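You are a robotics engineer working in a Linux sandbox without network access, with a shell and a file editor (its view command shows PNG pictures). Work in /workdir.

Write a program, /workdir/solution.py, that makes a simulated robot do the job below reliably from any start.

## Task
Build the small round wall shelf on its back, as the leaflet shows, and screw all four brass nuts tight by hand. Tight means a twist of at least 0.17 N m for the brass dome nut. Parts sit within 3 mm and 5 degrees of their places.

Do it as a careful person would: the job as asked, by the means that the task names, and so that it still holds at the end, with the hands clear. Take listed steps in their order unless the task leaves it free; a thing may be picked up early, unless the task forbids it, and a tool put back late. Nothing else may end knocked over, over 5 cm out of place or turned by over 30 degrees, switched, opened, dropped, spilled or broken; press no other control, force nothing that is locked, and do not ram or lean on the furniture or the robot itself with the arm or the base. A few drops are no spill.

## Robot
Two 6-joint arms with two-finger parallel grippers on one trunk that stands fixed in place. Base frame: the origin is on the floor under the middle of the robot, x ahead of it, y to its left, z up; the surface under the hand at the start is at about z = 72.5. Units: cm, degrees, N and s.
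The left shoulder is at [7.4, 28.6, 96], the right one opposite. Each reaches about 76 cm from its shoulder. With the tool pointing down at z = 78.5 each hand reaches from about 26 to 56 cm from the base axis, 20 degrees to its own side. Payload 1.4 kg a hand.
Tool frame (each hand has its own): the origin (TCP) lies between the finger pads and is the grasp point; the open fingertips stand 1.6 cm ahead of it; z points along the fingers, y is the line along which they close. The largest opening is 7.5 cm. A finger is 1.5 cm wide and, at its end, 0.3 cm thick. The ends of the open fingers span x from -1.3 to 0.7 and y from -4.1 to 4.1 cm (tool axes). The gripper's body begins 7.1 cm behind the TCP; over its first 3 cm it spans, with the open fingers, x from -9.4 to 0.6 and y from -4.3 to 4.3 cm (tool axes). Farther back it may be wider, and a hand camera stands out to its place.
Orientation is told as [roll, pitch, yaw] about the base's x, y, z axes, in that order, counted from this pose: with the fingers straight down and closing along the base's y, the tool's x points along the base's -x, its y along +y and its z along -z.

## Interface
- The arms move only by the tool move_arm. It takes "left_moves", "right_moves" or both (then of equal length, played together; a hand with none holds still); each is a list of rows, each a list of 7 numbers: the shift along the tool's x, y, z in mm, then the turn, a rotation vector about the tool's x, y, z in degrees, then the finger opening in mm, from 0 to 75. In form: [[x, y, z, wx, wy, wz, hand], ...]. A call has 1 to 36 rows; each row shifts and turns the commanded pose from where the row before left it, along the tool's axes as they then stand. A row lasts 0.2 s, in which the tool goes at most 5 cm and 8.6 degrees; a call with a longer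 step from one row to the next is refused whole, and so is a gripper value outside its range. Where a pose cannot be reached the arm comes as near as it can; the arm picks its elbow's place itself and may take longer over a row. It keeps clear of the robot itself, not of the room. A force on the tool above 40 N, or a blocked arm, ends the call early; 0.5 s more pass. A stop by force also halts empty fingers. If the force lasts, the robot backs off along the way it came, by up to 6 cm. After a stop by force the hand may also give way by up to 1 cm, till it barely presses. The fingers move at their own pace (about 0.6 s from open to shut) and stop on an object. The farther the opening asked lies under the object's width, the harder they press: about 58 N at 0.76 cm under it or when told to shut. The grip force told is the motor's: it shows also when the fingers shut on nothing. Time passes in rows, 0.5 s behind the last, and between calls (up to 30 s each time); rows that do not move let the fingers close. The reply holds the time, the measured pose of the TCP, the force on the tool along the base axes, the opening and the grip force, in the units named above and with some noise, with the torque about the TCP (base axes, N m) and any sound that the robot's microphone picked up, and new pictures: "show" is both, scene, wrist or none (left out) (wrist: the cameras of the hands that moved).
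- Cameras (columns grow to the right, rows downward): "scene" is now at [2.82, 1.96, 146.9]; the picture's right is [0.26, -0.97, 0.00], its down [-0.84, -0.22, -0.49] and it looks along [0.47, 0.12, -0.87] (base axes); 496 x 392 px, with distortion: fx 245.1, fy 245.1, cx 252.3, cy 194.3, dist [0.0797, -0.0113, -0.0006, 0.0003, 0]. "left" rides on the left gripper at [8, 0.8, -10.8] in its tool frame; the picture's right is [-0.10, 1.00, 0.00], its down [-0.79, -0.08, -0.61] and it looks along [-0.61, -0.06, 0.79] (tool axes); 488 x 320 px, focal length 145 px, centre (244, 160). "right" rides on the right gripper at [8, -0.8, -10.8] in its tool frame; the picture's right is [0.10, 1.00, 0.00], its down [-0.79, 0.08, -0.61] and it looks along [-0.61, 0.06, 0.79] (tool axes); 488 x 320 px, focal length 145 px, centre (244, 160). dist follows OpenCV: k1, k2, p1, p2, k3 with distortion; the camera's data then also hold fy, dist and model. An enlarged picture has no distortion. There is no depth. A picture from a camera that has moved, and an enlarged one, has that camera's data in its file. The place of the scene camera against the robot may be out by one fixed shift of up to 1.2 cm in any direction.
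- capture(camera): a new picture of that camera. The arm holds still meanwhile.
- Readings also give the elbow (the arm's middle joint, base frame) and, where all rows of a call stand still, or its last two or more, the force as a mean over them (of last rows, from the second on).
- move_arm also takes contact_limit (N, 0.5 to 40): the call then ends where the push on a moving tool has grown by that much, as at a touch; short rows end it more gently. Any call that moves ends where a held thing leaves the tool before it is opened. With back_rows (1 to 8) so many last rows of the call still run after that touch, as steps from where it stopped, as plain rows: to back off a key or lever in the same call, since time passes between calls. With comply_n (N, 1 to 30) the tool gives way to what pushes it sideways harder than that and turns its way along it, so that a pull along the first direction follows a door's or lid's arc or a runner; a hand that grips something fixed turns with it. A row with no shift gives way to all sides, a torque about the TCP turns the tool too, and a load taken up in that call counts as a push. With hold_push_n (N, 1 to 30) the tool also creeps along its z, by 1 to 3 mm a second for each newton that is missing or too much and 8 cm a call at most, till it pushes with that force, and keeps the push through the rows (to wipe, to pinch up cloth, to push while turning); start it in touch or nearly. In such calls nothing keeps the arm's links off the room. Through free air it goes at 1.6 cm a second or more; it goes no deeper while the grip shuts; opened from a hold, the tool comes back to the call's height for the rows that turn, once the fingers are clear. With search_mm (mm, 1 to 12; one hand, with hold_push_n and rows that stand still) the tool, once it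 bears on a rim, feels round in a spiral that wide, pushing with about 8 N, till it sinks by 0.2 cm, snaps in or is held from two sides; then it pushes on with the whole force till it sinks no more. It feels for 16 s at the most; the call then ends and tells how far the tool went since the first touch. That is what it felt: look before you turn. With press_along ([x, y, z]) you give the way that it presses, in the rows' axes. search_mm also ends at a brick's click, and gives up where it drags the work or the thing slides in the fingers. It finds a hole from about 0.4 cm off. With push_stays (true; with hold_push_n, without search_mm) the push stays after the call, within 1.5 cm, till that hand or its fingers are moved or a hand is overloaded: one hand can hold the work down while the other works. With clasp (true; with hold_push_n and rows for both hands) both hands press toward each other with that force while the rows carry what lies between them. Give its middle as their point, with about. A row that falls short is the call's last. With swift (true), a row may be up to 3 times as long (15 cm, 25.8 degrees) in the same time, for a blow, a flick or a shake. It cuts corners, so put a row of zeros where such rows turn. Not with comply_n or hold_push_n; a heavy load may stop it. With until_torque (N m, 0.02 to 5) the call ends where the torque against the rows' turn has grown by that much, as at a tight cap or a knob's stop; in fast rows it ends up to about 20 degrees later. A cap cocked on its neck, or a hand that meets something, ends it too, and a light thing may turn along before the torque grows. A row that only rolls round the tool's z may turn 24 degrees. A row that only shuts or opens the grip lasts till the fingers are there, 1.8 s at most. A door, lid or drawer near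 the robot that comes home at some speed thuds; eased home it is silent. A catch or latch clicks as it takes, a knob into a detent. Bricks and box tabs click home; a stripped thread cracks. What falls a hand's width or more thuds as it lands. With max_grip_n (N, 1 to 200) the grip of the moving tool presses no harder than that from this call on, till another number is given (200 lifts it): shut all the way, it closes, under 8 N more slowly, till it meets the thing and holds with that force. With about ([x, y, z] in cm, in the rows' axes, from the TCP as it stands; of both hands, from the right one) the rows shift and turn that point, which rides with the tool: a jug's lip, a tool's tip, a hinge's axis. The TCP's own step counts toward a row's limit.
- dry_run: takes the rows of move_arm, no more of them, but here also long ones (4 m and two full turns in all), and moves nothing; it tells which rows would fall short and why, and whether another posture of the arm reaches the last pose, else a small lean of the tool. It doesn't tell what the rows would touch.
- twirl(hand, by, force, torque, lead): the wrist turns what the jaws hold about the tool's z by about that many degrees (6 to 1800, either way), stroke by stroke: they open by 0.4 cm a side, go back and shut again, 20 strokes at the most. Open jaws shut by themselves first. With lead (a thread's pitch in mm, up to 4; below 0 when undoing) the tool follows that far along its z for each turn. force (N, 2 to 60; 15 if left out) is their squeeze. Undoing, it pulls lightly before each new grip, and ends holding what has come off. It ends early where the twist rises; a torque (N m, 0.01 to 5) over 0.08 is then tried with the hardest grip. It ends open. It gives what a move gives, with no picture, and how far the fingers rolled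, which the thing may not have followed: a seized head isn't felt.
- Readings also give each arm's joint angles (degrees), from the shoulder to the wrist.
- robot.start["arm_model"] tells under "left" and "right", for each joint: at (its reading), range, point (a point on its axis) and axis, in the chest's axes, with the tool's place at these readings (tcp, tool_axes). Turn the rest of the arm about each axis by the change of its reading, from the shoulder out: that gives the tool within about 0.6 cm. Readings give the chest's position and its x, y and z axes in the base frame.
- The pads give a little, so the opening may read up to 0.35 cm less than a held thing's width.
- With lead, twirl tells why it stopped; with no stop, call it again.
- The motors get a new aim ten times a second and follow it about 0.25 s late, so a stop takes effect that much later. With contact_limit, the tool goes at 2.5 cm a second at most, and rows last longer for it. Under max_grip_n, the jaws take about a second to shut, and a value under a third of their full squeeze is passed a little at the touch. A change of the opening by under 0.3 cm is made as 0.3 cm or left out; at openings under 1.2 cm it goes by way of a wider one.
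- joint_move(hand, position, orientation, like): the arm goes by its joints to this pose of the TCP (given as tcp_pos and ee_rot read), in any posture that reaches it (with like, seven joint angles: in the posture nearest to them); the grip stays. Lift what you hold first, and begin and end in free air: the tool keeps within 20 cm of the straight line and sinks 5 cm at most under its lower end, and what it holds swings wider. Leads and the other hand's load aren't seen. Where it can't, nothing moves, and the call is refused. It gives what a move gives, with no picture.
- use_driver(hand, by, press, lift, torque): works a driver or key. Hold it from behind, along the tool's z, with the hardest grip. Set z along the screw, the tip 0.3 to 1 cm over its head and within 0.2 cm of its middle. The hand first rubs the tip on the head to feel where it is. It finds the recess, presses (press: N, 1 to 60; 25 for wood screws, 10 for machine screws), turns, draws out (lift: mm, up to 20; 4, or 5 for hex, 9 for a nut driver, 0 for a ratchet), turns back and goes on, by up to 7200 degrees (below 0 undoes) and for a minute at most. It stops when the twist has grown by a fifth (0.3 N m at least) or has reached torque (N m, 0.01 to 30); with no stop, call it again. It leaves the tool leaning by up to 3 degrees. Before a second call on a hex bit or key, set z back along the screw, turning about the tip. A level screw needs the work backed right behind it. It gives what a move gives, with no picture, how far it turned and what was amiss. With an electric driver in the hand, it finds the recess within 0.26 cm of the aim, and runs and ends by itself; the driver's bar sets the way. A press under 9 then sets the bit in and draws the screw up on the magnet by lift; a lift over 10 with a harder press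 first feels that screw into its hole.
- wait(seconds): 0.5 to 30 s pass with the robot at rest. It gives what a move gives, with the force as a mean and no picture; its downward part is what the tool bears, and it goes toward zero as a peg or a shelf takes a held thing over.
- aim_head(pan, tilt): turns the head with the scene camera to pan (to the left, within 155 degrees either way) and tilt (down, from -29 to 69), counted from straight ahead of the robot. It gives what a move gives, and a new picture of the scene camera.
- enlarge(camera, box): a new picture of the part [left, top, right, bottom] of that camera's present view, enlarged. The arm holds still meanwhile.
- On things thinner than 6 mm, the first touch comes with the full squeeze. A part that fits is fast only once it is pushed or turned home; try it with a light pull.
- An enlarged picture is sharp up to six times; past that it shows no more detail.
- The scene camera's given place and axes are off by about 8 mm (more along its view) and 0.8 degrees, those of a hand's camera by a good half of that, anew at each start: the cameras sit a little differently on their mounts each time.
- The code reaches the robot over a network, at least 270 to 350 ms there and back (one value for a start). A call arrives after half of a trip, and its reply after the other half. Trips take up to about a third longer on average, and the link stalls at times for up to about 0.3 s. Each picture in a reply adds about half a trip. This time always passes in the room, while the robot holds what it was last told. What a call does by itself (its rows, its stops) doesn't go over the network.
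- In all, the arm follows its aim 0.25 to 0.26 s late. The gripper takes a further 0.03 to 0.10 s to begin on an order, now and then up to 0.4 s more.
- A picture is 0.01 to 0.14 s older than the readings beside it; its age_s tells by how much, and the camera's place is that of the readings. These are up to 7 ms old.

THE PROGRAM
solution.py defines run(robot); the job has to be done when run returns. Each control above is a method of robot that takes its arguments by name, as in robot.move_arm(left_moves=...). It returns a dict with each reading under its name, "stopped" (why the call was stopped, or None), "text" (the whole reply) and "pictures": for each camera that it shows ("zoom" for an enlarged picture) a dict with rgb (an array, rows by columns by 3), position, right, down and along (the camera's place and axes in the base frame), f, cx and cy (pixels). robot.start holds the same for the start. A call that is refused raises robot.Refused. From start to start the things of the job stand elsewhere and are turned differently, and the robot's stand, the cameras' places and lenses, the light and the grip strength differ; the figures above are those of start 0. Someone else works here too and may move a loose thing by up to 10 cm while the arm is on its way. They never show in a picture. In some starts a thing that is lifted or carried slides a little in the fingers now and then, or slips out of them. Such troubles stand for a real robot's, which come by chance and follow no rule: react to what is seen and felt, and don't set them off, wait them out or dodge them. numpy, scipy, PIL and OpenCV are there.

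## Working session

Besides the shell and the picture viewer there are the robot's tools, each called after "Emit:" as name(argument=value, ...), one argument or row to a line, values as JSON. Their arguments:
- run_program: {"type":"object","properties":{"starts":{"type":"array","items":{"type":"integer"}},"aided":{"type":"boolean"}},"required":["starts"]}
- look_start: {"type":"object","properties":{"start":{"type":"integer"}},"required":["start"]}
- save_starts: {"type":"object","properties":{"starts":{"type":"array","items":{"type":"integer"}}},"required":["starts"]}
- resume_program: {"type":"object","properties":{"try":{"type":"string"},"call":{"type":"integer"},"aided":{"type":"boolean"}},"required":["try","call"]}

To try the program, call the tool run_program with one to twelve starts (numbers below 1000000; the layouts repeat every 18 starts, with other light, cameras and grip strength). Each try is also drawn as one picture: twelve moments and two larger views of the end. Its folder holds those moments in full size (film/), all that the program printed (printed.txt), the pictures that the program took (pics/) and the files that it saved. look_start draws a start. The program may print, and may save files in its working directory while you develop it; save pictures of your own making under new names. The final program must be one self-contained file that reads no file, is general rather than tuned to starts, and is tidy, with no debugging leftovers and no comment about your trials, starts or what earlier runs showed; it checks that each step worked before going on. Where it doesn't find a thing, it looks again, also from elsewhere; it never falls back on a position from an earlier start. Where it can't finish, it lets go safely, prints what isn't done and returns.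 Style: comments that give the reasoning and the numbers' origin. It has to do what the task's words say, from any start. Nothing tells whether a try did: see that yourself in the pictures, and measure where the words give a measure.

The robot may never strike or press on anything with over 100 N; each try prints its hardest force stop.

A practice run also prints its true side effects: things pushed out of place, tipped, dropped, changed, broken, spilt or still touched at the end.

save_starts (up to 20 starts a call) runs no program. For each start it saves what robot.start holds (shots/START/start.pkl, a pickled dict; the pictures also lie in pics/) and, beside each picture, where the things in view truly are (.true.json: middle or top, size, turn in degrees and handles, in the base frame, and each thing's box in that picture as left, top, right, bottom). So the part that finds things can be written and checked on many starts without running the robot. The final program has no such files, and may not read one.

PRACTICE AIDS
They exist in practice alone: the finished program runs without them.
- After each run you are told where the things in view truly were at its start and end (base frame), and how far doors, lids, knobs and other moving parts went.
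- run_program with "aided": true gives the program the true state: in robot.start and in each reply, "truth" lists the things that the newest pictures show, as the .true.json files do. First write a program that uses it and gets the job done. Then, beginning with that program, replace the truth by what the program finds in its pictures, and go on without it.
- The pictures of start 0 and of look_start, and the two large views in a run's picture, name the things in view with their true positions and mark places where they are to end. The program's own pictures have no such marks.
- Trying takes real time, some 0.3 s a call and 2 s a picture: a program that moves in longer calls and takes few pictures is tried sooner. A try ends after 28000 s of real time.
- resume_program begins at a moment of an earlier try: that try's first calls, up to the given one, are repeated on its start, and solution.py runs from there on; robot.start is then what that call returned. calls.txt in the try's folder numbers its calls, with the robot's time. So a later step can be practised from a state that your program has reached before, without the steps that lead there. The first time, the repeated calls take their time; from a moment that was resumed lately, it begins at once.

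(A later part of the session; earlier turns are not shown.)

Emit:
run_program(
  starts=[18,19,20,21,22,23,24,27,29,32,33,34],
)

```text
start 18: the program ran to its end; ended at 163 s after 88 calls; force stops 0; side effects: none; picture: runs/026_start18/film.png
truly, at the start (base frame, cm): front hoop middle [45.5, 43.0, 75.6], turned -90.0 degrees; long drilled plank middle [45.5, -18.5, 78.4], turned 180.0 degrees; short drilled plank middle [45.5, -12.0, 78.4], turned 180.0 degrees; white spacer middle [32.6, -21.6, 73.9], turned 126.0 degrees; white spacer middle [55.9, -26.4, 73.9], turned 21.0 degrees; white spacer middle [46.6, -22.1, 73.9], turned 16.0 degrees; brass dome nut middle [37.8, -23.6, 74.2], turned 25.0 degrees; brass dome nut middle [42.0, -30.5, 74.2], turned 90.0 degrees; brass dome nut middle [49.0, -30.5, 74.2], turned 90.0 degrees; brass dome nut middle [56.0, -30.5, 74.2], turned 90.0 degrees; back hoop middle [45.5, 9.0, 80.2], turned -90.0 degrees; hoop shelf job board middle [45.5, 13.0, 74.0], turned -90.0 degrees
truly, at the end (base frame, cm): front hoop middle [45.5, 43.0, 75.6], turned -90.0 degrees; long drilled plank middle [45.5, -18.5, 78.4], turned 180.0 degrees; short drilled plank middle [45.5, -12.0, 78.4], turned -180.0 degrees; white spacer middle [32.6, -21.6, 73.9], turned 126.0 degrees; white spacer middle [55.9, -26.4, 73.9], turned 21.0 degrees; white spacer middle [61.1, -24.9, 73.9], turned -155.0 degrees; white spacer middle [46.6, -22.1, 73.9], turned 16.0 degrees; brass dome nut middle [37.8, -23.6, 74.2], turned 25.0 degrees; brass dome nut middle [42.0, -30.5, 74.2], turned 90.0 degrees; brass dome nut middle [49.0, -30.5, 74.2], turned 90.0 degrees; brass dome nut middle [56.0, -30.5, 74.2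], turned 90.0 degrees
the long plank: it is not where it was
the long plank: it is not where it was
the long plank: it is not where it was
the long plank: it is not where it was
LEFT ['the long plank', 'the short plank', 'the far right spacer', 'the near right spacer', 'the far left spacer', 'the near left spacer', 'the front hoop', 'the far right nut', 'the near right nut', 'the far left nut', 'the near left nut']

start 19: the program ran to its end; ended at 1025 s after 602 calls; force stops 0; side effects: none; picture: runs/026_start19/film.png
truly, at the start (base frame, cm): front hoop middle [50.5, 38.0, 75.6], turned -90.0 degrees; long drilled plank middle [50.5, -23.5, 78.4], turned 180.0 degrees; short drilled plank middle [50.5, -17.0, 78.4], turned 180.0 degrees; white spacer middle [34.3, -35.4, 73.9], turned 166.0 degrees; white spacer middle [59.3, -29.6, 73.9], turned -21.0 degrees; white spacer middle [39.9, -27.5, 73.9], turned -7.0 degrees; white spacer middle [43.2, -29.9, 73.9], turned -178.0 degrees; brass dome nut middle [41.4, -33.5, 74.2], turned -86.0 degrees; brass dome nut middle [49.7, -35.2, 74.2], turned -176.0 degrees; brass dome nut middle [54.0, -35.5, 74.2], turned 90.0 degrees; brass dome nut middle [60.7, -33.7, 74.2], turned 61.0 degrees; back hoop middle [50.5, 4.0, 80.2], turned -90.0 degrees; hoop shelf job board middle [50.5, 8.0, 74.0], turned -90.0 degrees
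truly, at the end (base frame, cm): front hoop middle [50.5, 4.0, 86.1], turned -90.0 degrees; long drilled plank middle [55.5, 3.9, 79.3], turned -90.0 degrees; short drilled plank middle [43.4, 3.9, 79.3], turned -90.0 degrees; white spacer middle [55.5, -7.2, 84.8], turned -158.0 degrees; white spacer middle [43.5, 13.3, 84.8], turned 23.0 degrees; white spacer middle [43.5, -5.4, 84.8], turned 20.0 degrees; white spacer middle [55.5, 15.1, 84.8], turned -117.0 degrees; brass dome nut middle [41.4, -33.5, 74.2], turned -86.0 degrees; brass dome nut middle [49.0, -35.3, 74.2], turned -165.0 degrees; brass dome nut middle [54.0, -35.5, 74.2], turned 90.0 degrees; brass dome nut middle [52.0, -30.5, 74.2], turned 60.0 degrees
the long plank: a part slipped out of the fingers
the long plank: it is not where it was
the far right nut: the part or the back hoop is not where it was
the far right nut: the part or the back hoop is not where it was
the far right nut: the part or the back hoop is not where it was
the far right nut: the part or the back hoop is not where it was
LEFT ['the far right nut', 'the near right nut', 'the far left nut', 'the near left nut']

start 20: the program ran to its end; ended at 1028 s after 587 calls; force stops 0; side effects: none; picture: runs/026_start20/film.png
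truly, at the start (base frame, cm): front hoop middle [50.5, 38.0, 75.6], turned -90.0 degrees; long drilled plank middle [50.5, -23.5, 78.4], turned 180.0 degrees; short drilled plank middle [50.5, -17.0, 78.4], turned 180.0 degrees; white spacer middle [42.3, -30.8, 73.9], turned 126.0 degrees; white spacer middle [31.9, -25.1, 73.2], turned -87.0 degrees; white spacer middle [39.5, -26.5, 73.9], turned 134.0 degrees; brass dome nut middle [40.0, -35.5, 74.2], turned 90.0 degrees; brass dome nut middle [47.0, -35.5, 74.2], turned 90.0 degrees; brass dome nut middle [54.0, -35.5, 74.2], turned 90.0 degrees; back hoop middle [50.5, 4.0, 80.2], turned -90.0 degrees; hoop shelf job board middle [50.5, 8.0, 74.0], turned -90.0 degrees
truly, at the end (base frame, cm): front hoop middle [50.4, 4.0, 86.3], turned -90.0 degrees; long drilled plank middle [55.3, 3.9, 79.3], turned -90.0 degrees; short drilled plank middle [43.3, 3.9, 79.3], turned -90.0 degrees; white spacer middle [55.5, -7.2, 84.8], turned 151.0 degrees; white spacer middle [43.4, -5.4, 84.8], turned 11.0 degrees; white spacer middle [55.3, 15.2, 84.8], turned -158.0 degrees; white spacer middle [43.3, 13.4, 84.8], turned 143.0 degrees; brass dome nut middle [40.0, -35.5, 74.2], turned 91.0 degrees; brass dome nut middle [46.8, -35.7, 74.2], turned 95.0 degrees; brass dome nut middle [54.0, -35.5, 74.2], turned 90.0 degrees; brass dome nut middle [58.7, -34.7, 74.2], turned -133.0 degrees
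the far right nut: the part or the back hoop is not where it was
the far right nut: the part or the back hoop is not where it was
the far right nut: the part or the back hoop is not where it was
the far right nut: the part or the back hoop is not where it was
LEFT ['the far right nut', 'the near right nut', 'the far left nut', 'the near left nut']

start 21: the program ran to its end; ended at 947 s after 613 calls; force stops 0; side effects: front hoop is still touched; picture: runs/026_start21/film.png
truly, at the start (base frame, cm): front hoop middle [40.5, 38.0, 75.6], turned -90.0 degrees; long drilled plank middle [40.5, -23.5, 78.4], turned 180.0 degrees; short drilled plank middle [40.5, -17.0, 78.4], turned 180.0 degrees; white spacer middle [26.1, -36.5, 73.9], turned 71.0 degrees; white spacer middle [22.6, -31.2, 73.2], turned 93.0 degrees; white spacer middle [34.7, -28.8, 73.9], turned 112.0 degrees; brass dome nut middle [30.0, -35.5, 74.2], turned 90.0 degrees; brass dome nut middle [36.3, -33.5, 74.2], turned 148.0 degrees; brass dome nut middle [44.0, -35.5, 74.2], turned 90.0 degrees; brass dome nut middle [51.0, -35.5, 74.2], turned 90.0 degrees; back hoop middle [40.5, 4.0, 80.2], turned -90.0 degrees; hoop shelf job board middle [40.5, 8.0, 74.0], turned -90.0 degrees
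truly, at the end (base frame, cm): front hoop middle [42.6, 4.6, 88.3], turned -88.0 degrees; long drilled plank middle [47.7, 4.3, 80.4], turned -88.0 degrees; short drilled plank middle [35.7, 3.9, 80.3], turned -88.0 degrees; white spacer middle [48.0, -6.5, 86.7], turned -2.0 degrees; white spacer middle [47.1, 15.8, 85.1], turned -67.0 degrees; white spacer middle [35.2, 13.5, 85.1], turned 163.0 degrees; white spacer middle [35.9, -5.2, 86.4], turned 149.0 degrees; brass dome nut middle [30.1, -35.5, 74.2], turned 90.0 degrees; brass dome nut middle [36.4, -33.5, 74.2], turned 148.0 degrees; brass dome nut middle [44.1, -35.5, 74.2], turned 90.0 degrees; brass dome nut middle [51.1, -35.5, 74.2], turned 90.0 degrees; back hoop middle [42.6, 4.1, 81.3], turned -88.0 degrees; hoop shelf job board middle [40.5, 8.0, 74.0], turned -90.0 degrees; orange t-shirt middle [71.8, -2.6, 75.7], its own corners (two of the hem, then the upper outer ends) [[63.9, -3.0, 72.6], [71.1, -2.2, 72.6], [76.7, -12.4, 72.6], [66.3, 5.1, 72.6]], the middle of its top edge [80.2, -4.8, 73.0], 21% lying open; checked duster middle [71.5, -27.7, 74.6], its own corners [[69.1, -29.3, 72.6], [74.2, -19.0, 72.6], [74.1, -23.6, 76.9], [62.9, -38.7, 72.6]], 21% lying open
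the front hoop: the part or the back hoop is not where it was
the front hoop: a place is out of the left arm's reach
the front hoop: a place is out of the left arm's reach
the front hoop: a place is out of the left arm's reach
Traceback (most recent call last):
  File "solution.py", line 2120, in run
    try: dev_run(_R, job)
         ~~~~~~~^^^^^^^^^
  File "solution.py", line 2126, in dev_run
    j.clear_hands(); j.photo(None, outline_points(j.hoop, j.front)); print('LEFT', left)
    ~~~~~~~~~~~~~^^
  File "solution.py", line 2008, in clear_hands
    self.put_back(arm)
    ~~~~~~~~~~~~~^^^^^
  File "solution.py", line 2016, in put_back
    self.travel(arm, arm.solve(shifted(arm.taken_from @ inverse(part.local), 4.5 * Z)))
    ~~~~~~~~~~~^^^^^^^^^^^^^^^^^^^^^^^^^^^^^^^^^^^^^^^^^^^^^^^^^^^^^^^^^^^^^^^^^^^^^^^^
  File "solution.py", line 1314, in travel
    raise Trouble(f"a place is out of the {arm.side} arm's reach")
<run_path>.Trouble: a place is out of the left arm's reach

start 22: the program ran to its end; ended at 2591 s after 1690 calls; force stops 0; side effects: none; picture: runs/026_start22/film.png
truly, at the start (base frame, cm): front hoop middle [35.5, 43.0, 75.6], turned -90.0 degrees; long drilled plank middle [35.5, -18.5, 78.4], turned 180.0 degrees; short drilled plank middle [35.5, -12.0, 78.4], turned 180.0 degrees; white spacer middle [28.9, -24.6, 73.9], turned 67.0 degrees; white spacer middle [25.2, -23.3, 73.9], turned 180.0 degrees; white spacer middle [36.0, -25.3, 73.9], turned 101.0 degrees; white spacer middle [35.1, -21.6, 73.9], turned -82.0 degrees; brass dome nut middle [21.0, -25.2, 74.2], turned -130.0 degrees; brass dome nut middle [27.8, -31.3, 74.2], turned 164.0 degrees; brass dome nut middle [39.0, -30.5, 74.2], turned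 90.0 degrees; brass dome nut middle [46.0, -30.5, 74.2], turned 90.0 degrees; back hoop middle [35.5, 9.0, 80.2], turned -90.0 degrees; hoop shelf job board middle [35.5, 13.0, 74.0], turned -90.0 degrees; checked duster middle [66.5, -22.7, 74.6], its own corners [[64.1, -24.3, 72.6], [69.2, -14.0, 72.6], [69.1, -18.6, 76.9], [57.9, -33.7, 72.6]], 21% lying open; orange t-shirt middle [66.8, 2.4, 75.7], its own corners (two of the hem, then the upper outer ends) [[58.9, 2.0, 72.6], [66.1, 2.8, 72.6], [71.7, -7.4, 72.6], [61.3, 10.1, 72.6]], the middle of its top edge [75.2, 0.2, 73.0], 21% lying open
truly, at the end (base frame, cm): front hoop middle [38.1, 7.1, 85.7], turned -89.0 degrees; long drilled plank middle [43.1, 7.1, 79.3], turned -89.0 degrees; short drilled plank middle [31.0, 7.0, 79.3], turned -89.0 degrees; white spacer middle [42.8, 18.4, 84.8], turned 122.0 degrees; white spacer middle [30.9, 16.4, 84.8], turned 105.0 degrees; white spacer middle [43.2, -4.1, 84.8], turned 139.0 degrees; white spacer middle [31.2, -2.4, 84.8], turned -38.0 degrees; brass dome nut middle [21.0, -25.2, 74.2], turned -130.0 degrees; brass dome nut middle [27.8, -31.3, 74.2], turned 164.0 degrees; brass dome nut middle [38.9, -30.7, 74.2], turned 67.0 degrees; brass dome nut middle [43.2, -4.0, 87.0], turned -169.0 degrees
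the front hoop: the part or the back hoop is not where it was
the near right nut: it does not go on
the near right nut: it does not go on
the near right nut: it does not go on
the near right nut: it does not go on
LEFT ['the near right nut', 'the far left nut', 'the near left nut']

start 23: the program ran to its end; ended at 1071 s after 626 calls; force stops 0; side effects: none; picture: runs/026_start23/film.png
truly, at the start (base frame, cm): front hoop middle [40.5, 43.0, 75.6], turned -90.0 degrees; long drilled plank middle [40.5, -18.5, 78.4], turned -180.0 degrees; short drilled plank middle [40.5, -12.0, 78.4], turned -180.0 degrees; white spacer middle [38.5, -21.8, 73.9], turned 164.0 degrees; white spacer middle [34.9, -22.2, 73.9], turned 129.0 degrees; white spacer middle [32.6, -31.4, 73.9], turned 114.0 degrees; brass dome nut middle [26.4, -24.4, 74.2], turned 126.0 degrees; brass dome nut middle [38.9, -26.5, 74.2], turned 107.0 degrees; brass dome nut middle [44.0, -30.5, 74.2], turned 90.0 degrees; brass dome nut middle [51.0, -30.5, 74.2], turned 90.0 degrees; back hoop middle [40.5, 9.0, 80.2], turned -90.0 degrees; hoop shelf job board middle [40.5, 13.0, 74.0], turned -90.0 degrees; checked duster middle [71.5, -22.7, 74.6], its own corners [[69.2, -24.3, 72.6], [74.2, -14.0, 72.6], [74.1, -18.6, 76.9], [62.9, -33.6, 72.6]], 21% lying open
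truly, at the end (base frame, cm): front hoop middle [35.4, 5.5, 85.7], turned -37.0 degrees; long drilled plank middle [38.6, 9.5, 79.3], turned -38.0 degrees; short drilled plank middle [31.1, -0.1, 79.3], turned -38.0 degrees; white spacer middle [29.7, 16.4, 84.8], turned -101.0 degrees; white spacer middle [47.3, 2.6, 84.8], turned 162.0 degrees; white spacer middle [23.7, 5.8, 84.8], turned -156.0 degrees; white spacer middle [38.5, -5.8, 84.8], turned -147.0 degrees; brass dome nut middle [26.5, -24.7, 74.2], turned 126.0 degrees; brass dome nut middle [39.0, -26.8, 74.2], turned 107.0 degrees; brass dome nut middle [44.1, -30.7, 74.2], turned 90.0 degrees; brass dome nut middle [47.3, 2.6, 87.3], turned 106.0 degrees
the far right nut: the part or the back hoop is not where it was
the far right nut: the part or the back hoop is not where it was
the far right nut: the part or the back hoop is not where it was
the far right nut: a place is out of the right arm's reach
LEFT ['the far right nut', 'the near right nut', 'the far left nut', 'the near left nut']

start 24: the program ran to its end; ended at 1559 s after 951 calls; force stops 0; side effects: none; picture: runs/026_start24/film.png
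truly, at the start (base frame, cm): front hoop middle [50.5, 43.0, 75.6], turned -90.0 degrees; long drilled plank middle [50.5, -18.5, 78.4], turned 180.0 degrees; short drilled plank middle [50.5, -12.0, 78.4], turned 180.0 degrees; white spacer middle [32.3, -19.4, 73.0], turned -117.0 degrees; white spacer middle [39.7, -21.5, 73.9], turned 92.0 degrees; brass dome nut middle [34.0, -29.2, 74.2], turned 14.0 degrees; brass dome nut middle [47.2, -25.4, 74.2], turned 84.0 degrees; brass dome nut middle [54.0, -30.5, 74.2], turned 90.0 degrees; brass dome nut middle [61.0, -30.5, 74.2], turned 90.0 degrees; back hoop middle [50.5, 9.0, 80.2], turned -90.0 degrees; hoop shelf job board middle [50.5, 13.0, 74.0], turned -90.0 degrees
truly, at the end (base frame, cm): front hoop middle [50.6, 43.1, 75.6], turned -90.0 degrees; long drilled plank middle [56.9, 9.7, 79.3], turned -86.0 degrees; short drilled plank middle [44.9, 8.9, 79.3], turned -86.0 degrees; white spacer middle [60.0, -1.1, 73.9], turned -117.0 degrees; white spacer middle [57.8, -1.4, 84.8], turned 38.0 degrees; white spacer middle [45.7, -0.5, 84.8], turned 113.0 degrees; white spacer middle [56.1, 20.9, 84.8], turned 147.0 degrees; brass dome nut middle [34.2, -29.2, 74.2], turned 14.0 degrees; brass dome nut middle [47.3, -25.4, 74.2], turned 84.0 degrees; brass dome nut middle [54.2, -30.4, 74.2], turned 90.0 degrees; brass dome nut middle [61.2, -30.4, 74.2], turned 90.0 degrees
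the short plank: it is not where it was
the far right spacer: the part or the back hoop is not where it was
the far right spacer: it does not go on
the far right spacer: it does not go on
the near left spacer: no spacer could be picked up
the near left spacer: no spacer could be picked up
the near left spacer: no spacer could be picked up
the near left spacer: no spacer could be picked up
LEFT ['the near left spacer', 'the front hoop', 'the far right nut', 'the near right nut', 'the far left nut', 'the near left nut']

start 27: the program ran to its end; ended at 1013 s after 698 calls; force stops 4, the hardest at 51 N; side effects: back hoop tipped; front hoop is still touched; picture: runs/026_start27/film.png
truly, at the start (base frame, cm): front hoop middle [45.5, 38.0, 75.6], turned -90.0 degrees; long drilled plank middle [45.5, -23.5, 78.4], turned 180.0 degrees; short drilled plank middle [45.5, -17.0, 78.4], turned 180.0 degrees; white spacer middle [46.1, -30.6, 73.9], turned -178.0 degrees; white spacer middle [40.5, -30.0, 73.9], turned 38.0 degrees; brass dome nut middle [33.9, -28.9, 74.2], turned -109.0 degrees; brass dome nut middle [38.7, -35.9, 74.2], turned -58.0 degrees; brass dome nut middle [49.0, -35.5, 74.2], turned 90.0 degrees; brass dome nut middle [56.0, -35.5, 74.2], turned 90.0 degrees; back hoop middle [45.5, 4.0, 80.2], turned -90.0 degrees; hoop shelf job board middle [45.5, 8.0, 74.0], turned -90.0 degrees
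truly, at the end (base frame, cm): front hoop middle [45.9, 30.6, 93.7], turned -105.0 degrees; long drilled plank middle [50.8, 24.6, 89.6], turned -104.0 degrees; short drilled plank middle [39.1, 25.7, 88.0], turned -105.0 degrees; white spacer middle [48.9, 21.5, 101.6], turned -164.0 degrees; white spacer middle [40.6, 36.0, 84.6], turned 107.0 degrees; white spacer middle [37.4, 23.8, 98.6], turned 125.0 degrees; brass dome nut middle [34.0, -28.7, 74.2], turned -109.0 degrees; brass dome nut middle [38.8, -35.7, 74.2], turned -57.0 degrees; brass dome nut middle [49.1, -35.3, 74.2], turned 90.0 degrees; brass dome nut middle [56.1, -35.3, 74.2], turned 90.0 degrees; back hoop middle [45.9, 25.7, 89.6], turned -105.0 degrees; hoop shelf job board middle [45.6, 8.3, 74.0], turned -90.0 degrees
the long plank: it is not where it was
the long plank: it is not where it was
the long plank: it is not where it was
the front hoop: it does not go on
the front hoop: the left arm was stopped on its way
the front hoop: the left arm was stopped on its way
the front hoop: the left arm was stopped on its way
Traceback (most recent call last):
  File "solution.py", line 2120, in run
    try: dev_run(_R, job)
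         ~~~~~~~^^^^^^^^^
  File "solution.py", line 2126, in dev_run
    j.clear_hands(); j.photo(None, outline_points(j.hoop, j.front)); print('LEFT', left)
    ~~~~~~~~~~~~~^^
  File "solution.py", line 2008, in clear_hands
    self.put_back(arm)
    ~~~~~~~~~~~~~^^^^^
  File "solution.py", line 2016, in put_back
    self.travel(arm, arm.solve(shifted(arm.taken_from @ inverse(part.local), 4.5 * Z)))
    ~~~~~~~~~~~^^^^^^^^^^^^^^^^^^^^^^^^^^^^^^^^^^^^^^^^^^^^^^^^^^^^^^^^^^^^^^^^^^^^^^^^
  File "solution.py", line 1330, in travel
    raise Trouble(f"the {arm.side} arm was stopped on its way")
<run_path>.Trouble: the left arm was stopped on its way

start 29: the program ran to its end; ended at 2718 s after 1219 calls; force stops 0; side effects: none; picture: runs/026_start29/film.png
truly, at the start (base frame, cm): front hoop middle [35.5, 33.0, 75.6], turned -90.0 degrees; long drilled plank middle [35.5, -28.5, 78.4], turned 180.0 degrees; short drilled plank middle [35.5, -22.0, 78.4], turned 180.0 degrees; white spacer middle [20.2, -32.1, 73.9], turned 100.0 degrees; white spacer middle [36.4, -32.8, 73.9], turned -104.0 degrees; white spacer middle [51.5, -36.4, 73.9], turned 5.0 degrees; brass dome nut middle [27.5, -37.4, 74.2], turned -79.0 degrees; brass dome nut middle [32.0, -40.5, 74.2], turned 90.0 degrees; brass dome nut middle [38.1, -40.6, 74.2], turned -123.0 degrees; brass dome nut middle [42.8, -39.5, 74.2], turned -176.0 degrees; back hoop middle [35.5, -1.0, 80.2], turned -90.0 degrees; hoop shelf job board middle [35.5, 3.0, 74.0], turned -90.0 degrees; orange t-shirt middle [66.8, -7.6, 75.7], its own corners (two of the hem, then the upper outer ends) [[58.9, -8.0, 72.6], [66.1, -7.2, 72.6], [71.7, -17.4, 72.6], [61.3, 0.1, 72.6]], the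 middle of its top edge [75.2, -9.8, 73.0], 21% lying open
truly, at the end (base frame, cm): front hoop middle [35.5, 33.0, 75.6], turned -90.0 degrees; long drilled plank middle [40.4, -1.1, 79.3], turned -90.0 degrees; short drilled plank middle [28.4, -1.0, 79.3], turned -90.0 degrees; white spacer middle [40.5, 10.1, 84.8], turned -142.0 degrees; white spacer middle [35.5, -21.8, 73.9], turned -111.0 degrees; white spacer middle [40.5, -12.2, 84.8], turned -72.0 degrees; white spacer middle [28.5, -10.4, 84.8], turned 57.0 degrees; brass dome nut middle [27.2, -37.8, 74.2], turned -77.0 degrees; brass dome nut middle [32.0, -40.5, 74.2], turned 90.0 degrees; brass dome nut middle [38.1, -40.6, 74.2], turned -123.0 degrees; brass dome nut middle [43.1, -39.1, 74.2], turned -175.0 degrees; dragonfly plaque middle [47.5, 80.0, 76.9], turned -94.0 degrees
the near left spacer: no spacer could be picked up
the near left spacer: no spacer could be picked up
the near left spacer: no spacer could be picked up
the near left spacer: no spacer could be picked up
LEFT ['the near left spacer', 'the front hoop', 'the far right nut', 'the near right nut', 'the far left nut', 'the near left nut']

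start 32: the program ran to its end; ended at 2235 s after 1188 calls; force stops 0; side effects: none; picture: runs/026_start32/film.png
truly, at the start (base frame, cm): front hoop middle [45.5, 33.0, 75.6], turned -90.0 degrees; long drilled plank middle [45.5, -28.5, 78.4], turned -180.0 degrees; short drilled plank middle [45.5, -22.0, 78.4], turned -180.0 degrees; white spacer middle [51.6, -35.8, 73.9], turned -64.0 degrees; white spacer middle [58.4, -35.9, 73.9], turned -29.0 degrees; brass dome nut middle [34.0, -41.0, 74.2], turned 133.0 degrees; brass dome nut middle [42.0, -40.5, 74.2], turned 90.0 degrees; brass dome nut middle [49.0, -40.5, 74.2], turned 90.0 degrees; brass dome nut middle [56.0, -40.5, 74.2], turned 90.0 degrees; back hoop middle [45.5, -1.0, 80.2], turned -90.0 degrees; hoop shelf job board middle [45.5, 3.0, 74.0], turned -90.0 degrees
truly, at the end (base frame, cm): front hoop middle [45.1, -0.5, 85.7], turned -89.0 degrees; long drilled plank middle [50.2, -0.4, 79.3], turned -90.0 degrees; short drilled plank middle [38.1, -0.6, 79.3], turned -90.0 degrees; white spacer middle [38.3, -10.0, 84.8], turned -30.0 degrees; white spacer middle [38.1, 8.8, 84.8], turned 17.0 degrees; white spacer middle [50.3, -11.6, 84.8], turned -38.0 degrees; white spacer middle [50.1, 10.7, 84.8], turned 55.0 degrees; brass dome nut middle [50.0, 10.7, 87.0], turned -64.0 degrees; brass dome nut middle [38.1, 8.8, 87.0], turned -108.0 degrees; brass dome nut middle [38.2, -10.0, 87.0], turned -148.0 degrees; brass dome nut middle [50.2, -11.7, 87.0], turned -177.0 degrees
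the near left nut: the left arm was stopped on its way
LEFT []

start 33: the program ran to its end; ended at 724 s after 401 calls; force stops 0; side effects: none; picture: runs/026_start33/film.png
truly, at the start (base frame, cm): front hoop middle [35.5, 38.0, 75.6], turned -90.0 degrees; long drilled plank middle [35.5, -23.5, 78.4], turned 180.0 degrees; short drilled plank middle [35.5, -17.0, 78.4], turned 180.0 degrees; white spacer middle [26.3, -33.4, 73.9], turned -149.0 degrees; white spacer middle [35.5, -29.8, 73.9], turned 173.0 degrees; white spacer middle [23.3, -29.6, 73.9], turned 13.0 degrees; white spacer middle [42.4, -27.9, 73.9], turned -54.0 degrees; brass dome nut middle [21.0, -37.0, 74.2], turned -70.0 degrees; brass dome nut middle [32.0, -35.5, 74.2], turned 90.0 degrees; brass dome nut middle [39.0, -35.5, 74.2], turned 90.0 degrees; brass dome nut middle [43.8, -34.9, 74.2], turned -70.0 degrees; back hoop middle [35.5, 4.0, 80.2], turned -90.0 degrees; hoop shelf job board middle [35.5, 8.0, 74.0], turned -90.0 degrees; checked duster middle [66.5, -27.7, 74.6], its own corners [[64.1, -29.3, 72.6], [69.2, -19.0, 72.6], [69.1, -23.6, 76.9], [57.9, -38.7, 72.6]], 21% lying open
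truly, at the end (base frame, cm): front hoop middle [35.5, 38.0, 75.6], turned -90.0 degrees; long drilled plank middle [40.5, 3.9, 79.3], turned -90.0 degrees; short drilled plank middle [28.5, 4.0, 79.3], turned -90.0 degrees; white spacer middle [26.3, -33.4, 73.9], turned -149.0 degrees; white spacer middle [40.6, -7.2, 84.8], turned -154.0 degrees; white spacer middle [40.5, 15.2, 84.8], turned -158.0 degrees; white spacer middle [28.5, -5.5, 84.8], turned -24.0 degrees; brass dome nut middle [21.0, -37.0, 74.2], turned -70.0 degrees; brass dome nut middle [32.0, -35.5, 74.2], turned 90.0 degrees; brass dome nut middle [39.0, -35.5, 74.2], turned 90.0 degrees; brass dome nut middle [43.8, -34.9, 74.2], turned -70.0 degrees; dragonfly plaque middle [47.5, 85.0, 76.9], turned -94.0 degrees
the far left spacer: the right arm was stopped on its way
the near left spacer: the right arm was stopped on its way
the near left spacer: the right arm was stopped on its way
the near left spacer: the right arm was stopped on its way
the near left spacer: the right arm was stopped on its way
LEFT ['the near left spacer', 'the front hoop', 'the far right nut', 'the near right nut', 'the far left nut', 'the near left nut']

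start 34: the program ran to its end; ended at 1107 s after 748 calls; force stops 0; side effects: front hoop is still touched; picture: runs/026_start34/film.png
truly, at the start (base frame, cm): front hoop middle [35.5, 48.0, 75.6], turned -90.0 degrees; long drilled plank middle [35.5, -13.5, 78.4], turned -180.0 degrees; short drilled plank middle [35.5, -7.0, 78.4], turned -180.0 degrees; white spacer middle [35.9, -19.2, 73.9], turned 83.0 degrees; white spacer middle [22.3, -16.6, 73.9], turned -66.0 degrees; white spacer middle [45.3, -16.6, 73.9], turned -116.0 degrees; white spacer middle [43.8, -20.2, 73.9], turned -87.0 degrees; brass dome nut middle [17.7, -20.3, 73.9], turned -25.0 degrees; brass dome nut middle [32.0, -25.5, 74.2], turned 90.0 degrees; brass dome nut middle [39.0, -25.5, 74.2], turned 90.0 degrees; brass dome nut middle [45.6, -24.2, 74.2], turned 126.0 degrees; back hoop middle [35.5, 14.0, 80.2], turned -90.0 degrees; hoop shelf job board middle [35.5, 18.0, 74.0], turned -90.0 degrees; orange t-shirt middle [66.8, 7.4, 75.7], its own corners (two of the hem, then the upper outer ends) [[58.9, 7.0, 72.6], [66.1, 7.8, 72.6], [71.7, -2.4, 72.6], [61.3, 15.1, 72.6]], the middle of its top edge [75.2, 5.2, 73.0], 21% lying open; checked duster middle [66.5, -17.7, 74.6], its own corners [[64.1, -19.3, 72.6], [69.2, -9.0, 72.6], [69.1, -13.6, 76.9], [57.9, -28.7, 72.6]], 21% lying open
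truly, at the end (base frame, cm): front hoop middle [32.2, 9.0, 89.6], turned -113.0 degrees; long drilled plank middle [43.2, 10.2, 79.3], turned -99.0 degrees; short drilled plank middle [31.4, 12.2, 79.3], turned -99.0 degrees; white spacer middle [29.8, 2.9, 84.8], turned 114.0 degrees; white spacer middle [32.9, 21.4, 84.8], turned 0.0 degrees; brass dome nut middle [17.7, -20.2, 73.9], turned -27.0 degrees; brass dome nut middle [32.0, -25.5, 74.2], turned 90.0 degrees; brass dome nut middle [39.0, -25.5, 74.2], turned 90.0 degrees; brass dome nut middle [45.6, -24.2, 74.2], turned 126.0 degrees; back hoop middle [38.2, 11.0, 80.2], turned -99.0 degrees; hoop shelf job board middle [35.5, 18.0, 74.0], turned -90.0 degrees; orange t-shirt middle [66.8, 7.4, 75.7], its own corners (two of the hem, then the upper outer ends) [[58.9, 7.0, 72.6], [66.1, 7.8, 72.6], [71.7, -2.4, 72.6], [61.3, 15.1, 72.6]], the middle of its top edge [75.2, 5.2, 73.0], 21% lying open; checked duster middle [66.5, -17.7, 74.6], its own corners [[64.1, -19.3, 72.6], [69.2, -9.0, 72.6], [69.1, -13.6, 76.9], [57.9, -28.7, 72.6]], 21% lying open
the front hoop: the part or the back hoop is not where it was
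the front hoop: a place is out of the left arm's reach
the front hoop: a place is out of the left arm's reach
the front hoop: a place is out of the left arm's reach
Traceback (most recent call last):
  File "solution.py", line 2120, in run
    try: dev_run(_R, job)
         ~~~~~~~^^^^^^^^^
  File "solution.py", line 2126, in dev_run
    j.clear_hands(); j.photo(None, outline_points(j.hoop, j.front)); print('LEFT', left)
    ~~~~~~~~~~~~~^^
  File "solution.py", line 2008, in clear_hands
    self.put_back(arm)
    ~~~~~~~~~~~~~^^^^^
  File "solution.py", line 2016, in put_back
    self.travel(arm, arm.solve(shifted(arm.taken_from @ inverse(part.local), 4.5 * Z)))
    ~~~~~~~~~~~^^^^^^^^^^^^^^^^^^^^^^^^^^^^^^^^^^^^^^^^^^^^^^^^^^^^^^^^^^^^^^^^^^^^^^^^
  File "solution.py", line 1314, in travel
    raise Trouble(f"a place is out of the {arm.side} arm's reach")
<run_path>.Trouble: a place is out of the left arm's reach
```

```bash
cd /workdir; du -sh runs; df -h /workdir | tail -1; grep -v -e 'step ' -e '  settle' runs/026_start18/notes.txt | tail -32 | cut -c1-200
```

```text
11G	runs
/dev/vda        252G   12G   70G  15% /
[67 123s 135] fit0067_051 0.2s 0.78/242 0.68/68 0.39/109 0.56/62 0.84/147 0.84/179 | [ 0.02 -0.06  0.01 -0.01 -0.05 -0.11] [-0.    0.    0.   -0.    0.   -0.01]
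[67 123s 137] grip 44 0 [ 0.   -2.    7.82] [ 0.    0.82 -0.57] [ 24.96  17.36 147.64 -40.59 110.41  14.93]
[67 123s 137] travel right [ 24.86   6.44 144.77 -26.85 110.33  14.87] room 2.7 4
[69 127s 140] fit0069_052 0.2s 0.60/25 0.83/6 0.18/74 0.93/14 0.92/160 0.91/169 | [-0.03  0.01 -0.02 -0.1   0.07  0.09] [-0.01 -0.04 -0.    0.   -0.    0.02]
[71 130s 143] fit0071_053 0.1s 0.48/75 0.69/75 1.00/47 | [ 0.04 -0.02 -0.03  0.03  0.05 -0.05] [ 0.  0.  0. -0.  0.  0.]
[71 130s 143] fit0071_054 0.2s 0.51/76 0.75/75 1.00/47 | [ 0.04 -0.02 -0.04  0.06  0.13 -0.05] [ 0.  0.  0. -0.  0.  0.]
[71 130s 143] fit0071_055 0.2s 0.52/75 0.87/77 0.98/47 | [ 0.03 -0.03 -0.07  0.14  0.27 -0.12] [ 0.  0.  0.  0. -0.  0.]
[71 130s 143] TROUBLE the long plank Trouble('it is not where it was')
[71 130s 143] travel right [-57.7  19.   82.   77.   90.  -17. ] room 2.8 18
[73 137s 147] fit0073_056 0.1s 0.97/927 0.89/74 0.86/73 0.90/81 0.93/80 | [ 0.01 -0.    0.    0.   -0.   -0.03]
[73 137s 147] AGAIN 0.95 [44.67  9.03 73.4 ] -0.2338861085903074 was [44.67  9.03] -0.19992514502592731
[74 137s 148] fit0074_057 0.2s 0.97/1717 0.77/138 0.82/136 0.88/149 0.94/148 | [-0.01  0.    0.   -0.   -0.    0.03]
[75 137s 149] fit0075_058 0.1s 0.99/890 | [-0.01 -0.01  0.01 -0.    0.    0.01]
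[75 137s 149] AGAIN 0.99 [44.72 43.02 75.29] -0.19577444649795164 was [44.73 43.03] -0.20255662173738348
[76 137s 150] fit0076_059 0.1s 0.99/1959 | [ 0.01  0.01  0.    0.   -0.   -0.01]
[77 137s 151] fit0077_060 0.1s 0.94/278 | [ 0.01  0.02 -0.   -0.    0.   -0.07]
[77 137s 151] AGAIN 0.94 [ 44.57 -18.48  73.55] -90.27378422973693 was [ 44.56 -18.5 ] -90.20219587865098
[78 137s 152] fit0078_061 0.1s 0.97/526 | [ 0.    0.02 -0.   -0.    0.    0.07]
[79 137s 153] fit0079_062 0.1s 0.96/264 | [ 0.   -0.02 -0.   -0.   -0.   -0.01]
[79 137s 153] AGAIN 0.96 [ 44.6  -12.04  73.4 ] 89.8324456802619 was [ 44.6  -12.01] 89.83850435970771
[80 137s 154] fit0080_063 0.1s 0.97/521 | [-0.    0.02  0.    0.   -0.    0.01]
[80 137s 156] grip 44 0 [ 0.   -2.    7.82] [ 0.    0.82 -0.57] [ 24.88  17.36 147.67 -40.69 110.43  14.93]
[80 137s 156] travel right [ 24.69  -1.86 139.84 -13.7  110.28  14.8 ] room 4.8 13
[82 148s 160] fit0082_064 0.2s 0.78/240 0.74/68 0.43/108 0.66/62 0.84/147 0.86/180 | [-0.01  0.01 -0.    0.   -0.01  0.01] [-0.   -0.    0.    0.    0.   -0.02]
[82 148s 162] grip 44 0 [ 0.   -2.    7.82] [ 0.    0.82 -0.57] [ 24.86  17.37 147.66 -40.69 110.43  14.94]
[82 148s 162] travel right [ 24.75   6.44 144.78 -26.9  110.35  14.88] room 2.7 4
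[84 152s 165] fit0084_065 0.2s 0.48/25 1.00/3 0.27/74 0.84/19 0.88/161 0.92/167 | [ 0.   -0.06 -0.01 -0.12  0.05 -0.04] [-0.02 -0.02 -0.    0.   -0.    0.02]
[86 156s 167] fit0086_066 0.1s 0.54/76 0.82/71 0.89/44 | [ 0.   -0.02 -0.01  0.02 -0.   -0.02] [ 0.  0.  0. -0. -0. -0.]
[86 156s 167] fit0086_067 0.2s 0.55/77 0.83/70 0.88/40 | [ 0.   -0.02 -0.01  0.06 -0.02 -0.02] [0. 0. 0. 0. 0. 0.]
[86 156s 168] fit0086_068 0.2s 0.48/77 0.80/71 1.00/40 | [-0.   -0.05 -0.06  0.12  0.18 -0.09] [ 0.  0.  0.  0. -0.  0.]
[86 156s 168] TROUBLE the long plank Trouble('it is not where it was')
[86 156s 168] travel right [-57.7  19.   82.   77.   90.  -17. ] room 2.9 18
```

View /workdir/runs/026_start18/fit0071_053.jpg

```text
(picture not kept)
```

```bash
cd /workdir; grep -h '] grip [0-9]' runs/019_start0/notes.txt | cut -c1-150; for s in 18 19 20 21 22 23 24 27 29 32 33 34; do echo == $s; grep -h -e '] grip [0-9]' runs/026_start$s/notes.txt | awk 'NR%2==0' | cut -c1-130; done
```

```text
[28 54s 48] grip 44 0 [ 0.   -2.    7.82] [ 0.    0.82 -0.57] [ 25.02  18.87 147.32 -40.86 110.67  14.79]
[68 138s 204] grip 18 0 [0.  0.  7.8] [ 0.    0.57 -0.82] [ 29.5   26.43 116.14   2.88 106.72  24.59]
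[455 783s 1058] grip 17 0 [-7.   -0.18  1.19] [-0.    0.09 -1.  ] [ -13.09   28.47  125.14   19.29   94.75 -102.57]
[457 790s 1064] grip 15 0 [-7.   -0.08  1.2 ] [ 0.  0. -1.] [ -15.8    28.03  123.25   22.55   91.03 -104.33]
== 18
[28 56s 57] grip 44 0 [ 0.   -2.    7.82] [ 0.    0.82 -0.57] [ 24.35  18.36 147.11 -40.02 109.96  14.7 ]
[52 98s 108] grip 44 0 [ 0.   -2.    7.82] [ 0.    0.82 -0.57] [ 24.94  17.34 147.58 -40.45 110.41  14.9 ]
[67 123s 137] grip 44 0 [ 0.   -2.    7.82] [ 0.    0.82 -0.57] [ 24.96  17.36 147.64 -40.59 110.41  14.93]
[82 148s 162] grip 44 0 [ 0.   -2.    7.82] [ 0.    0.82 -0.57] [ 24.86  17.37 147.66 -40.69 110.43  14.94]
== 19
[28 55s 59] grip 92 1.6 [ 0.   -2.    8.94] [ 0.    0.91 -0.42] [ 12.22  26.77 143.7  -54.05 101.     4.79]
[49 92s 101] grip 92 1.6 [ 0.   -2.    8.94] [ 0.    0.91 -0.42] [ 12.33  27.24 142.72 -53.91 100.91   4.73]
[62 116s 131] grip 92 1.6 [ 0.   -2.    8.94] [ 0.    0.91 -0.42] [ 12.32  27.24 142.72 -53.9  100.91   4.75]
[123 210s 257] grip 17 0 [0.  0.  7.8] [ 0.    0.57 -0.82] [ 18.51  33.58 105.69   7.73 100.37  14.6 ]
== 20
[28 58s 62] grip 100 1.6 [ 0.   -2.    9.54] [ 0.    0.94 -0.34] [ 12.54  29.94 144.24 -61.23 101.71   1.07]
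[79 141s 171] grip 20 0 [0.  0.  7.8] [ 0.    0.57 -0.82] [ 18.13  35.25 103.33  10.4  100.34  11.92]
== 21
[28 52s 54] grip 22 0 [0.  0.  7.8] [ 0.    0.64 -0.77] [ 13.05  12.48 141.73 -12.92  97.61   7.2 ]
== 22
[28 54s 49] grip 21 0 [0.  0.  7.8] [ 0.    0.57 -0.82] [ 23.79  11.67 139.79   1.18 103.    20.28]
[71 124s 145] grip 2 0 [0.  0.  7.8] [ 0.    0.34 -0.94] [ 30.77  24.56 116.21  27.5   99.74  29.51]
[325 546s 670] grip 1 0 [ 5.   -0.08  1.2 ] [ 0.  0. -1.] [ -13.3    36.66  109.58   35.98   90.65 -104.78]
[470 778s 1259] grip 5 0 [5.   0.02 1.2 ] [ 0.   -0.09 -1.  ] [ -16.02   37.12  111.24   35.5    85.59 -108.13]
== 23
[28 56s 60] grip 28 0 [ 0.  -2.   7.8] [ 0.    0.64 -0.77] [ 27.37   7.92 146.01 -15.4  108.12  20.83]
[82 141s 175] grip 2 0 [0.  0.  7.8] [ 0.    0.34 -0.94] [ 30.99  24.68 113.64  18.71 101.06  28.59]
== 24
[28 58s 66] grip 102 1.6 [ 0.   -2.    9.54] [ 0.    0.94 -0.34] [ 20.97  30.56 142.58 -60.21 109.25   9.2 ]
[80 143s 183] grip 27 0 [0.  0.  7.8] [ 0.    0.71 -0.71] [ 26.07  33.94 110.82  -5.56 107.47  20.7 ]
[103 188s 238] grip 27 0 [0.  0.  7.8] [ 0.    0.71 -0.71] [ 25.38  35.22 108.59  -4.79 107.11  20.33]
== 27
[28 53s 58] grip 38 0 [ 0.  -2.   7.8] [ 0.    0.77 -0.64] [ 12.19  16.49 145.11 -30.98  97.7    5.75]
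[45 79s 87] grip 38 0 [ 0.  -2.   7.8] [ 0.    0.77 -0.64] [ 12.51  15.96 145.55 -31.15  97.99   5.92]
[74 126s 147] grip 38 0 [ 0.  -2.   7.8] [ 0.    0.77 -0.64] [ 13.03  14.39 147.74 -32.06  98.58   6.15]
[90 151s 173] grip 38 0 [ 0.  -2.   7.8] [ 0.    0.77 -0.64] [ 13.    14.35 147.8  -32.22  98.59   6.16]
[140 225s 282] grip 3 0 [0.  0.  7.8] [ 0.    0.34 -0.94] [ 18.29  32.41 102.81  25.31  94.64  15.27]
== 29
== 32
[28 55s 60] grip 39 0 [ 0.  -2.   7.8] [ 0.    0.77 -0.64] [  3.1   18.05 143.55 -28.52  91.82  -2.04]
[91 151s 189] grip 2 0 [0.  0.  7.8] [ 0.    0.34 -0.94] [ 11.48  32.99 102.39  28.47  93.35   6.78]
== 33
[28 53s 47] grip 7 0 [0.  0.  7.8] [ 0.    0.42 -0.91] [ 13.88   9.37 137.93   9.21  96.82  14.23]
== 34
[28 54s 56] grip 28 0 [ 0.  -2.   7.8] [ 0.    0.64 -0.77] [ 41.75   7.16 145.95  -7.46 115.87  30.52]
[83 136s 163] grip 7 0 [0.  0.  7.8] [ 0.    0.42 -0.91] [ 43.    22.49 117.96  17.61 107.22  36.1 ]
[522 743s 1063] grip 4 0 [ 5.   -0.28  1.18] [-0.    0.17 -0.98] [ -16.53   37.5   111.38   28.88  101.68 -103.49]
```

```bash
cd /workdir; for s in 19 24 27; do echo == $s; grep -v -e 'step ' -e '  settle' runs/026_start$s/notes.txt | grep -m2 -B7 TROUBLE | cut -c1-190; done
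```

```text
== 19
left_wrist_force: [-0.9, 0.8, -0.8]
left_moment: [0.01, 0.04, -0.02]
left_width: 2.03
left_gripper_force: 0.1
left_joint angles: [-57.5, 18.4, 0.0, 81.5, 77.5, 90.2, -16.8]
left_elbow: [11.59, 38.71, 121.1]
right_tcp_pos: [50.
[37 73s 76] TROUBLE the long plank Dropped('a part slipped out of the fingers')
--
[47 80s 93] travel right [ 12.15   7.51 137.59 -28.91 100.91   4.67] room 3.1 15
[49 92s 97] fit0049_033 0.2s 0.86/129 0.83/53 0.64/86 0.88/33 0.94/144 0.91/170 | [-0.   -0.11 -0.01 -0.06  0.01 -0.17] [-0.    0.01 -0.   -0.    0.   -0.01]
[49 92s 101] grip 92 1.6 [ 0.   -2.    8.94] [ 0.    0.91 -0.42] [ 12.33  27.24 142.72 -53.91 100.91   4.73]
[49 92s 101] travel right [ 12.3   16.43 141.2  -41.5  100.88   4.72] room 2.8 5
[51 98s 104] fit0051_034 0.1s 0.82/17 0.52/60 0.55/20 0.99/80 | [-0.02 -0.03 -0.03 -0.04  0.1  -0.03] [0. 0. 0. 0. 0. 0.]
[51 98s 105] fit0051_035 0.1s 0.50/18 0.57/61 0.40/30 1.00/80 | [-0.02 -0.1  -0.03 -0.07  0.16 -0.11] [ 0.  0.  0.  0. -0. -0.]
[51 98s 105] fit0051_036 0.2s 0.50/18 0.57/61 0.43/30 0.98/81 | [-0.01 -0.12 -0.03 -0.12  0.21 -0.09] [ 0.  0.  0.  0. -0. -0.]
[51 98s 105] TROUBLE the long plank Trouble('it is not where it was')
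== 24
[82 147s 186] fit0082_035 0.2s 0.93/214 0.67/15 0.93/14 0.90/77 0.49/86 0.92/136 0.84/228 0.68/215 | [-0.02  0.    0.   -0.04 -0.02 -0.01] [-0.02  0.01  0.   -0.   -0.   -0.  ]
[84 150s 188] fit0084_036 0.2s 0.78/102 0.91/11 0.89/35 0.53/75 0.92/270 0.86/49 0.95/19 | [-0.04  0.   -0.   -0.03  0.03 -0.03] [-0.    0.   -0.   -0.    0.    0.01]
[85 153s 192] width 1.36
[86 153s 193] fit0086_037 0.2s 0.86/102 1.00/10 0.89/35 0.63/76 0.91/270 0.85/53 0.94/18 | [-0.01  0.02 -0.01 -0.02  0.01  0.03] [ 0.    0.    0.   -0.08  0.11 -0.13]
[88 157s 200] fit0088_038 0.2s 0.94/53 0.86/7 1.00/25 0.49/77 0.93/121 0.92/53 0.11/18 | [-0.02 -0.01  0.01  0.05  0.02 -0.03] [ 0.    0.    0.    0.01 -0.15 -0.  ]
[88 157s 201] fit0088_039 0.2s 0.84/38 0.86/7 1.00/25 0.48/77 0.93/122 1.00/34 0.16/19 | [-0.03 -0.02  0.01  0.08  0.02 -0.05] [ 0.03  0.    0.03  0.04 -1.62  0.  ]
[88 157s 201] fit0088_040 0.2s 0.97/30 0.77/13 0.83/6 0.48/77 0.94/122 0.84/82 0.23/106 | [-0.05 -0.01  0.02  0.07  0.03 -0.02] [-0.02  0.    0.41 -0.13 -6.44  0.04]
[88 157s 201] TROUBLE the short plank Trouble('it is not where it was')
--
[227 367s 590] fit0227_084 0.6s 0.94/834 0.52/52 0.82/17 0.85/54 0.75/12 0.86/456 0.79/107 0.70/230 0.87/917 0.71/336 0.70/50 | [ 0.01 -0.02  0.    0.01 -0.   -0.03] [ 0.    0.   -0.01  0.01
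[227 367s 590] SLIDE to 3.0 push 0 [2.3] rel [ 0.7   0.54  1.08 -1.8   0.12] lack [-0.11 -0.07  0.61  1.5   0.07 -0.03]
[231 372s 601] fit0231_085 0.6s 0.94/866 0.52/52 0.88/17 0.76/54 0.00/14 0.84/456 0.82/107 0.68/218 0.87/895 0.71/308 0.71/52 | [ 0.02 -0.02  0.    0.    0.   -0.02] [ 0.01 -0.   -0.01 -0.02
[231 372s 601] SLIDE to 3.0 push 2 [2.59] rel [ 0.69  0.54  1.12 -1.83  0.49] lack [-0.13  0.   -0.29  2.41  0.04 -0.05]
[236 377s 610] fit0236_086 0.7s 0.89/869 0.72/32 0.82/17 0.76/58 0.24/17 0.84/456 0.72/118 0.74/216 0.86/852 0.69/313 0.48/136 | [ 0.01 -0.06 -0.01 -0.01  0.05 -0.06] [ 0.   -0.    0.01  0.0
[236 377s 613] fit0236_087 0.8s 0.89/869 0.72/36 0.82/17 0.77/57 0.12/17 0.85/456 0.72/118 0.72/216 0.86/906 0.68/313 0.54/72 | [ 0.01 -0.08 -0.   -0.    0.09 -0.06] [-0.03  0.08  1.6  -0.05
[236 377s 614] fit0236_088 1.0s 0.88/869 0.66/32 0.82/17 0.77/57 0.24/17 0.85/456 0.71/118 0.71/216 0.86/853 0.67/313 0.55/130 | [ 0.01 -0.08  0.   -0.    0.12 -0.06] [ 0.01 -0.42  0.03  0.1
[236 377s 614] TROUBLE the far right spacer Trouble('the part or the back hoop is not where it was')
== 27
[28 53s 55] fit0028_018 0.2s 0.99/264 0.89/70 0.46/116 0.72/64 0.97/147 0.93/180 | [ 0.3   0.31  0.01  0.58 -0.34  0.14] [ 0.    0.01  0.   -0.    0.   -0.02]
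[28 53s 58] grip 38 0 [ 0.  -2.   7.8] [ 0.    0.77 -0.64] [ 12.19  16.49 145.11 -30.98  97.7    5.75]
[28 53s 58] travel right [ 12.22   6.5  141.87 -17.89  97.72   5.77] room 2.5 3
[30 57s 61] fit0030_019 0.2s 0.94/31 0.93/29 0.49/98 0.78/73 0.85/193 0.94/173 | [ 0.14 -0.06 -0.08 -0.    0.22  0.06] [-0.03  0.01 -0.   -0.   -0.   -0.01]
[34 63s 65] fit0034_020 0.1s 1.00/5 0.71/82 0.79/98 1.00/31 | [-0.1  -0.14 -0.01 -0.02  0.15 -0.05] [ 0.  0.  0. -0.  0.  0.]
[34 63s 65] fit0034_021 0.2s 1.00/3 0.71/82 0.77/95 1.00/30 | [-0.11 -0.14 -0.01 -0.01  0.16  0.03] [ 0.  0.  0. -0.  0. -0.]
[34 63s 65] fit0034_022 0.2s 0.71/82 0.76/85 0.17/12 1.00/16 | [-0.09 -0.14 -0.02  0.01  0.17  0.04] [ 0.    0.18 -0.   -0.   -0.   -0.5 ]
[34 63s 65] TROUBLE the long plank Trouble('it is not where it was')
--
[45 79s 87] travel right [ 12.51   6.14 142.24 -18.08  98.     5.93] room 2.5 3
[47 83s 90] fit0047_032 0.2s 0.93/61 0.73/30 0.53/101 0.82/71 0.79/208 0.96/187 | [ 0.03 -0.08  0.   -0.03  0.03 -0.09] [-0.03  0.02 -0.   -0.   -0.   -0.  ]
[49 86s 92] fit0049_033 0.2s 0.75/4 0.57/80 0.69/103 0.92/49 0.95/81 | [-0.01 -0.05 -0.01  0.07  0.1  -0.1 ] [ 0.08 -0.04  0.    0.    0.    0.03]
[54 95s 100] width 1.38
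[55 95s 101] fit0055_034 0.2s 1.00/5 0.70/81 0.68/75 0.71/35 | [-0.04  0.08 -0.01  0.03  0.05  0.12] [ 0.  0.  0. -0. -0. -0.]
[55 95s 102] fit0055_035 0.2s 0.80/5 0.69/81 0.74/78 0.71/35 | [-0.06  0.09 -0.01  0.01  0.07  0.14] [ 0.  0.  0. -0. -0. -0.]
[55 95s 103] fit0055_036 0.2s 0.80/5 0.66/74 0.28/90 0.23/53 0.35/71 | [-0.07  0.09 -0.01 -0.03  0.06  0.16] [-0.12 -0.05  0.18 -0.72  2.57 -0.74]
[55 95s 103] TROUBLE the long plank Trouble('it is not where it was')
```

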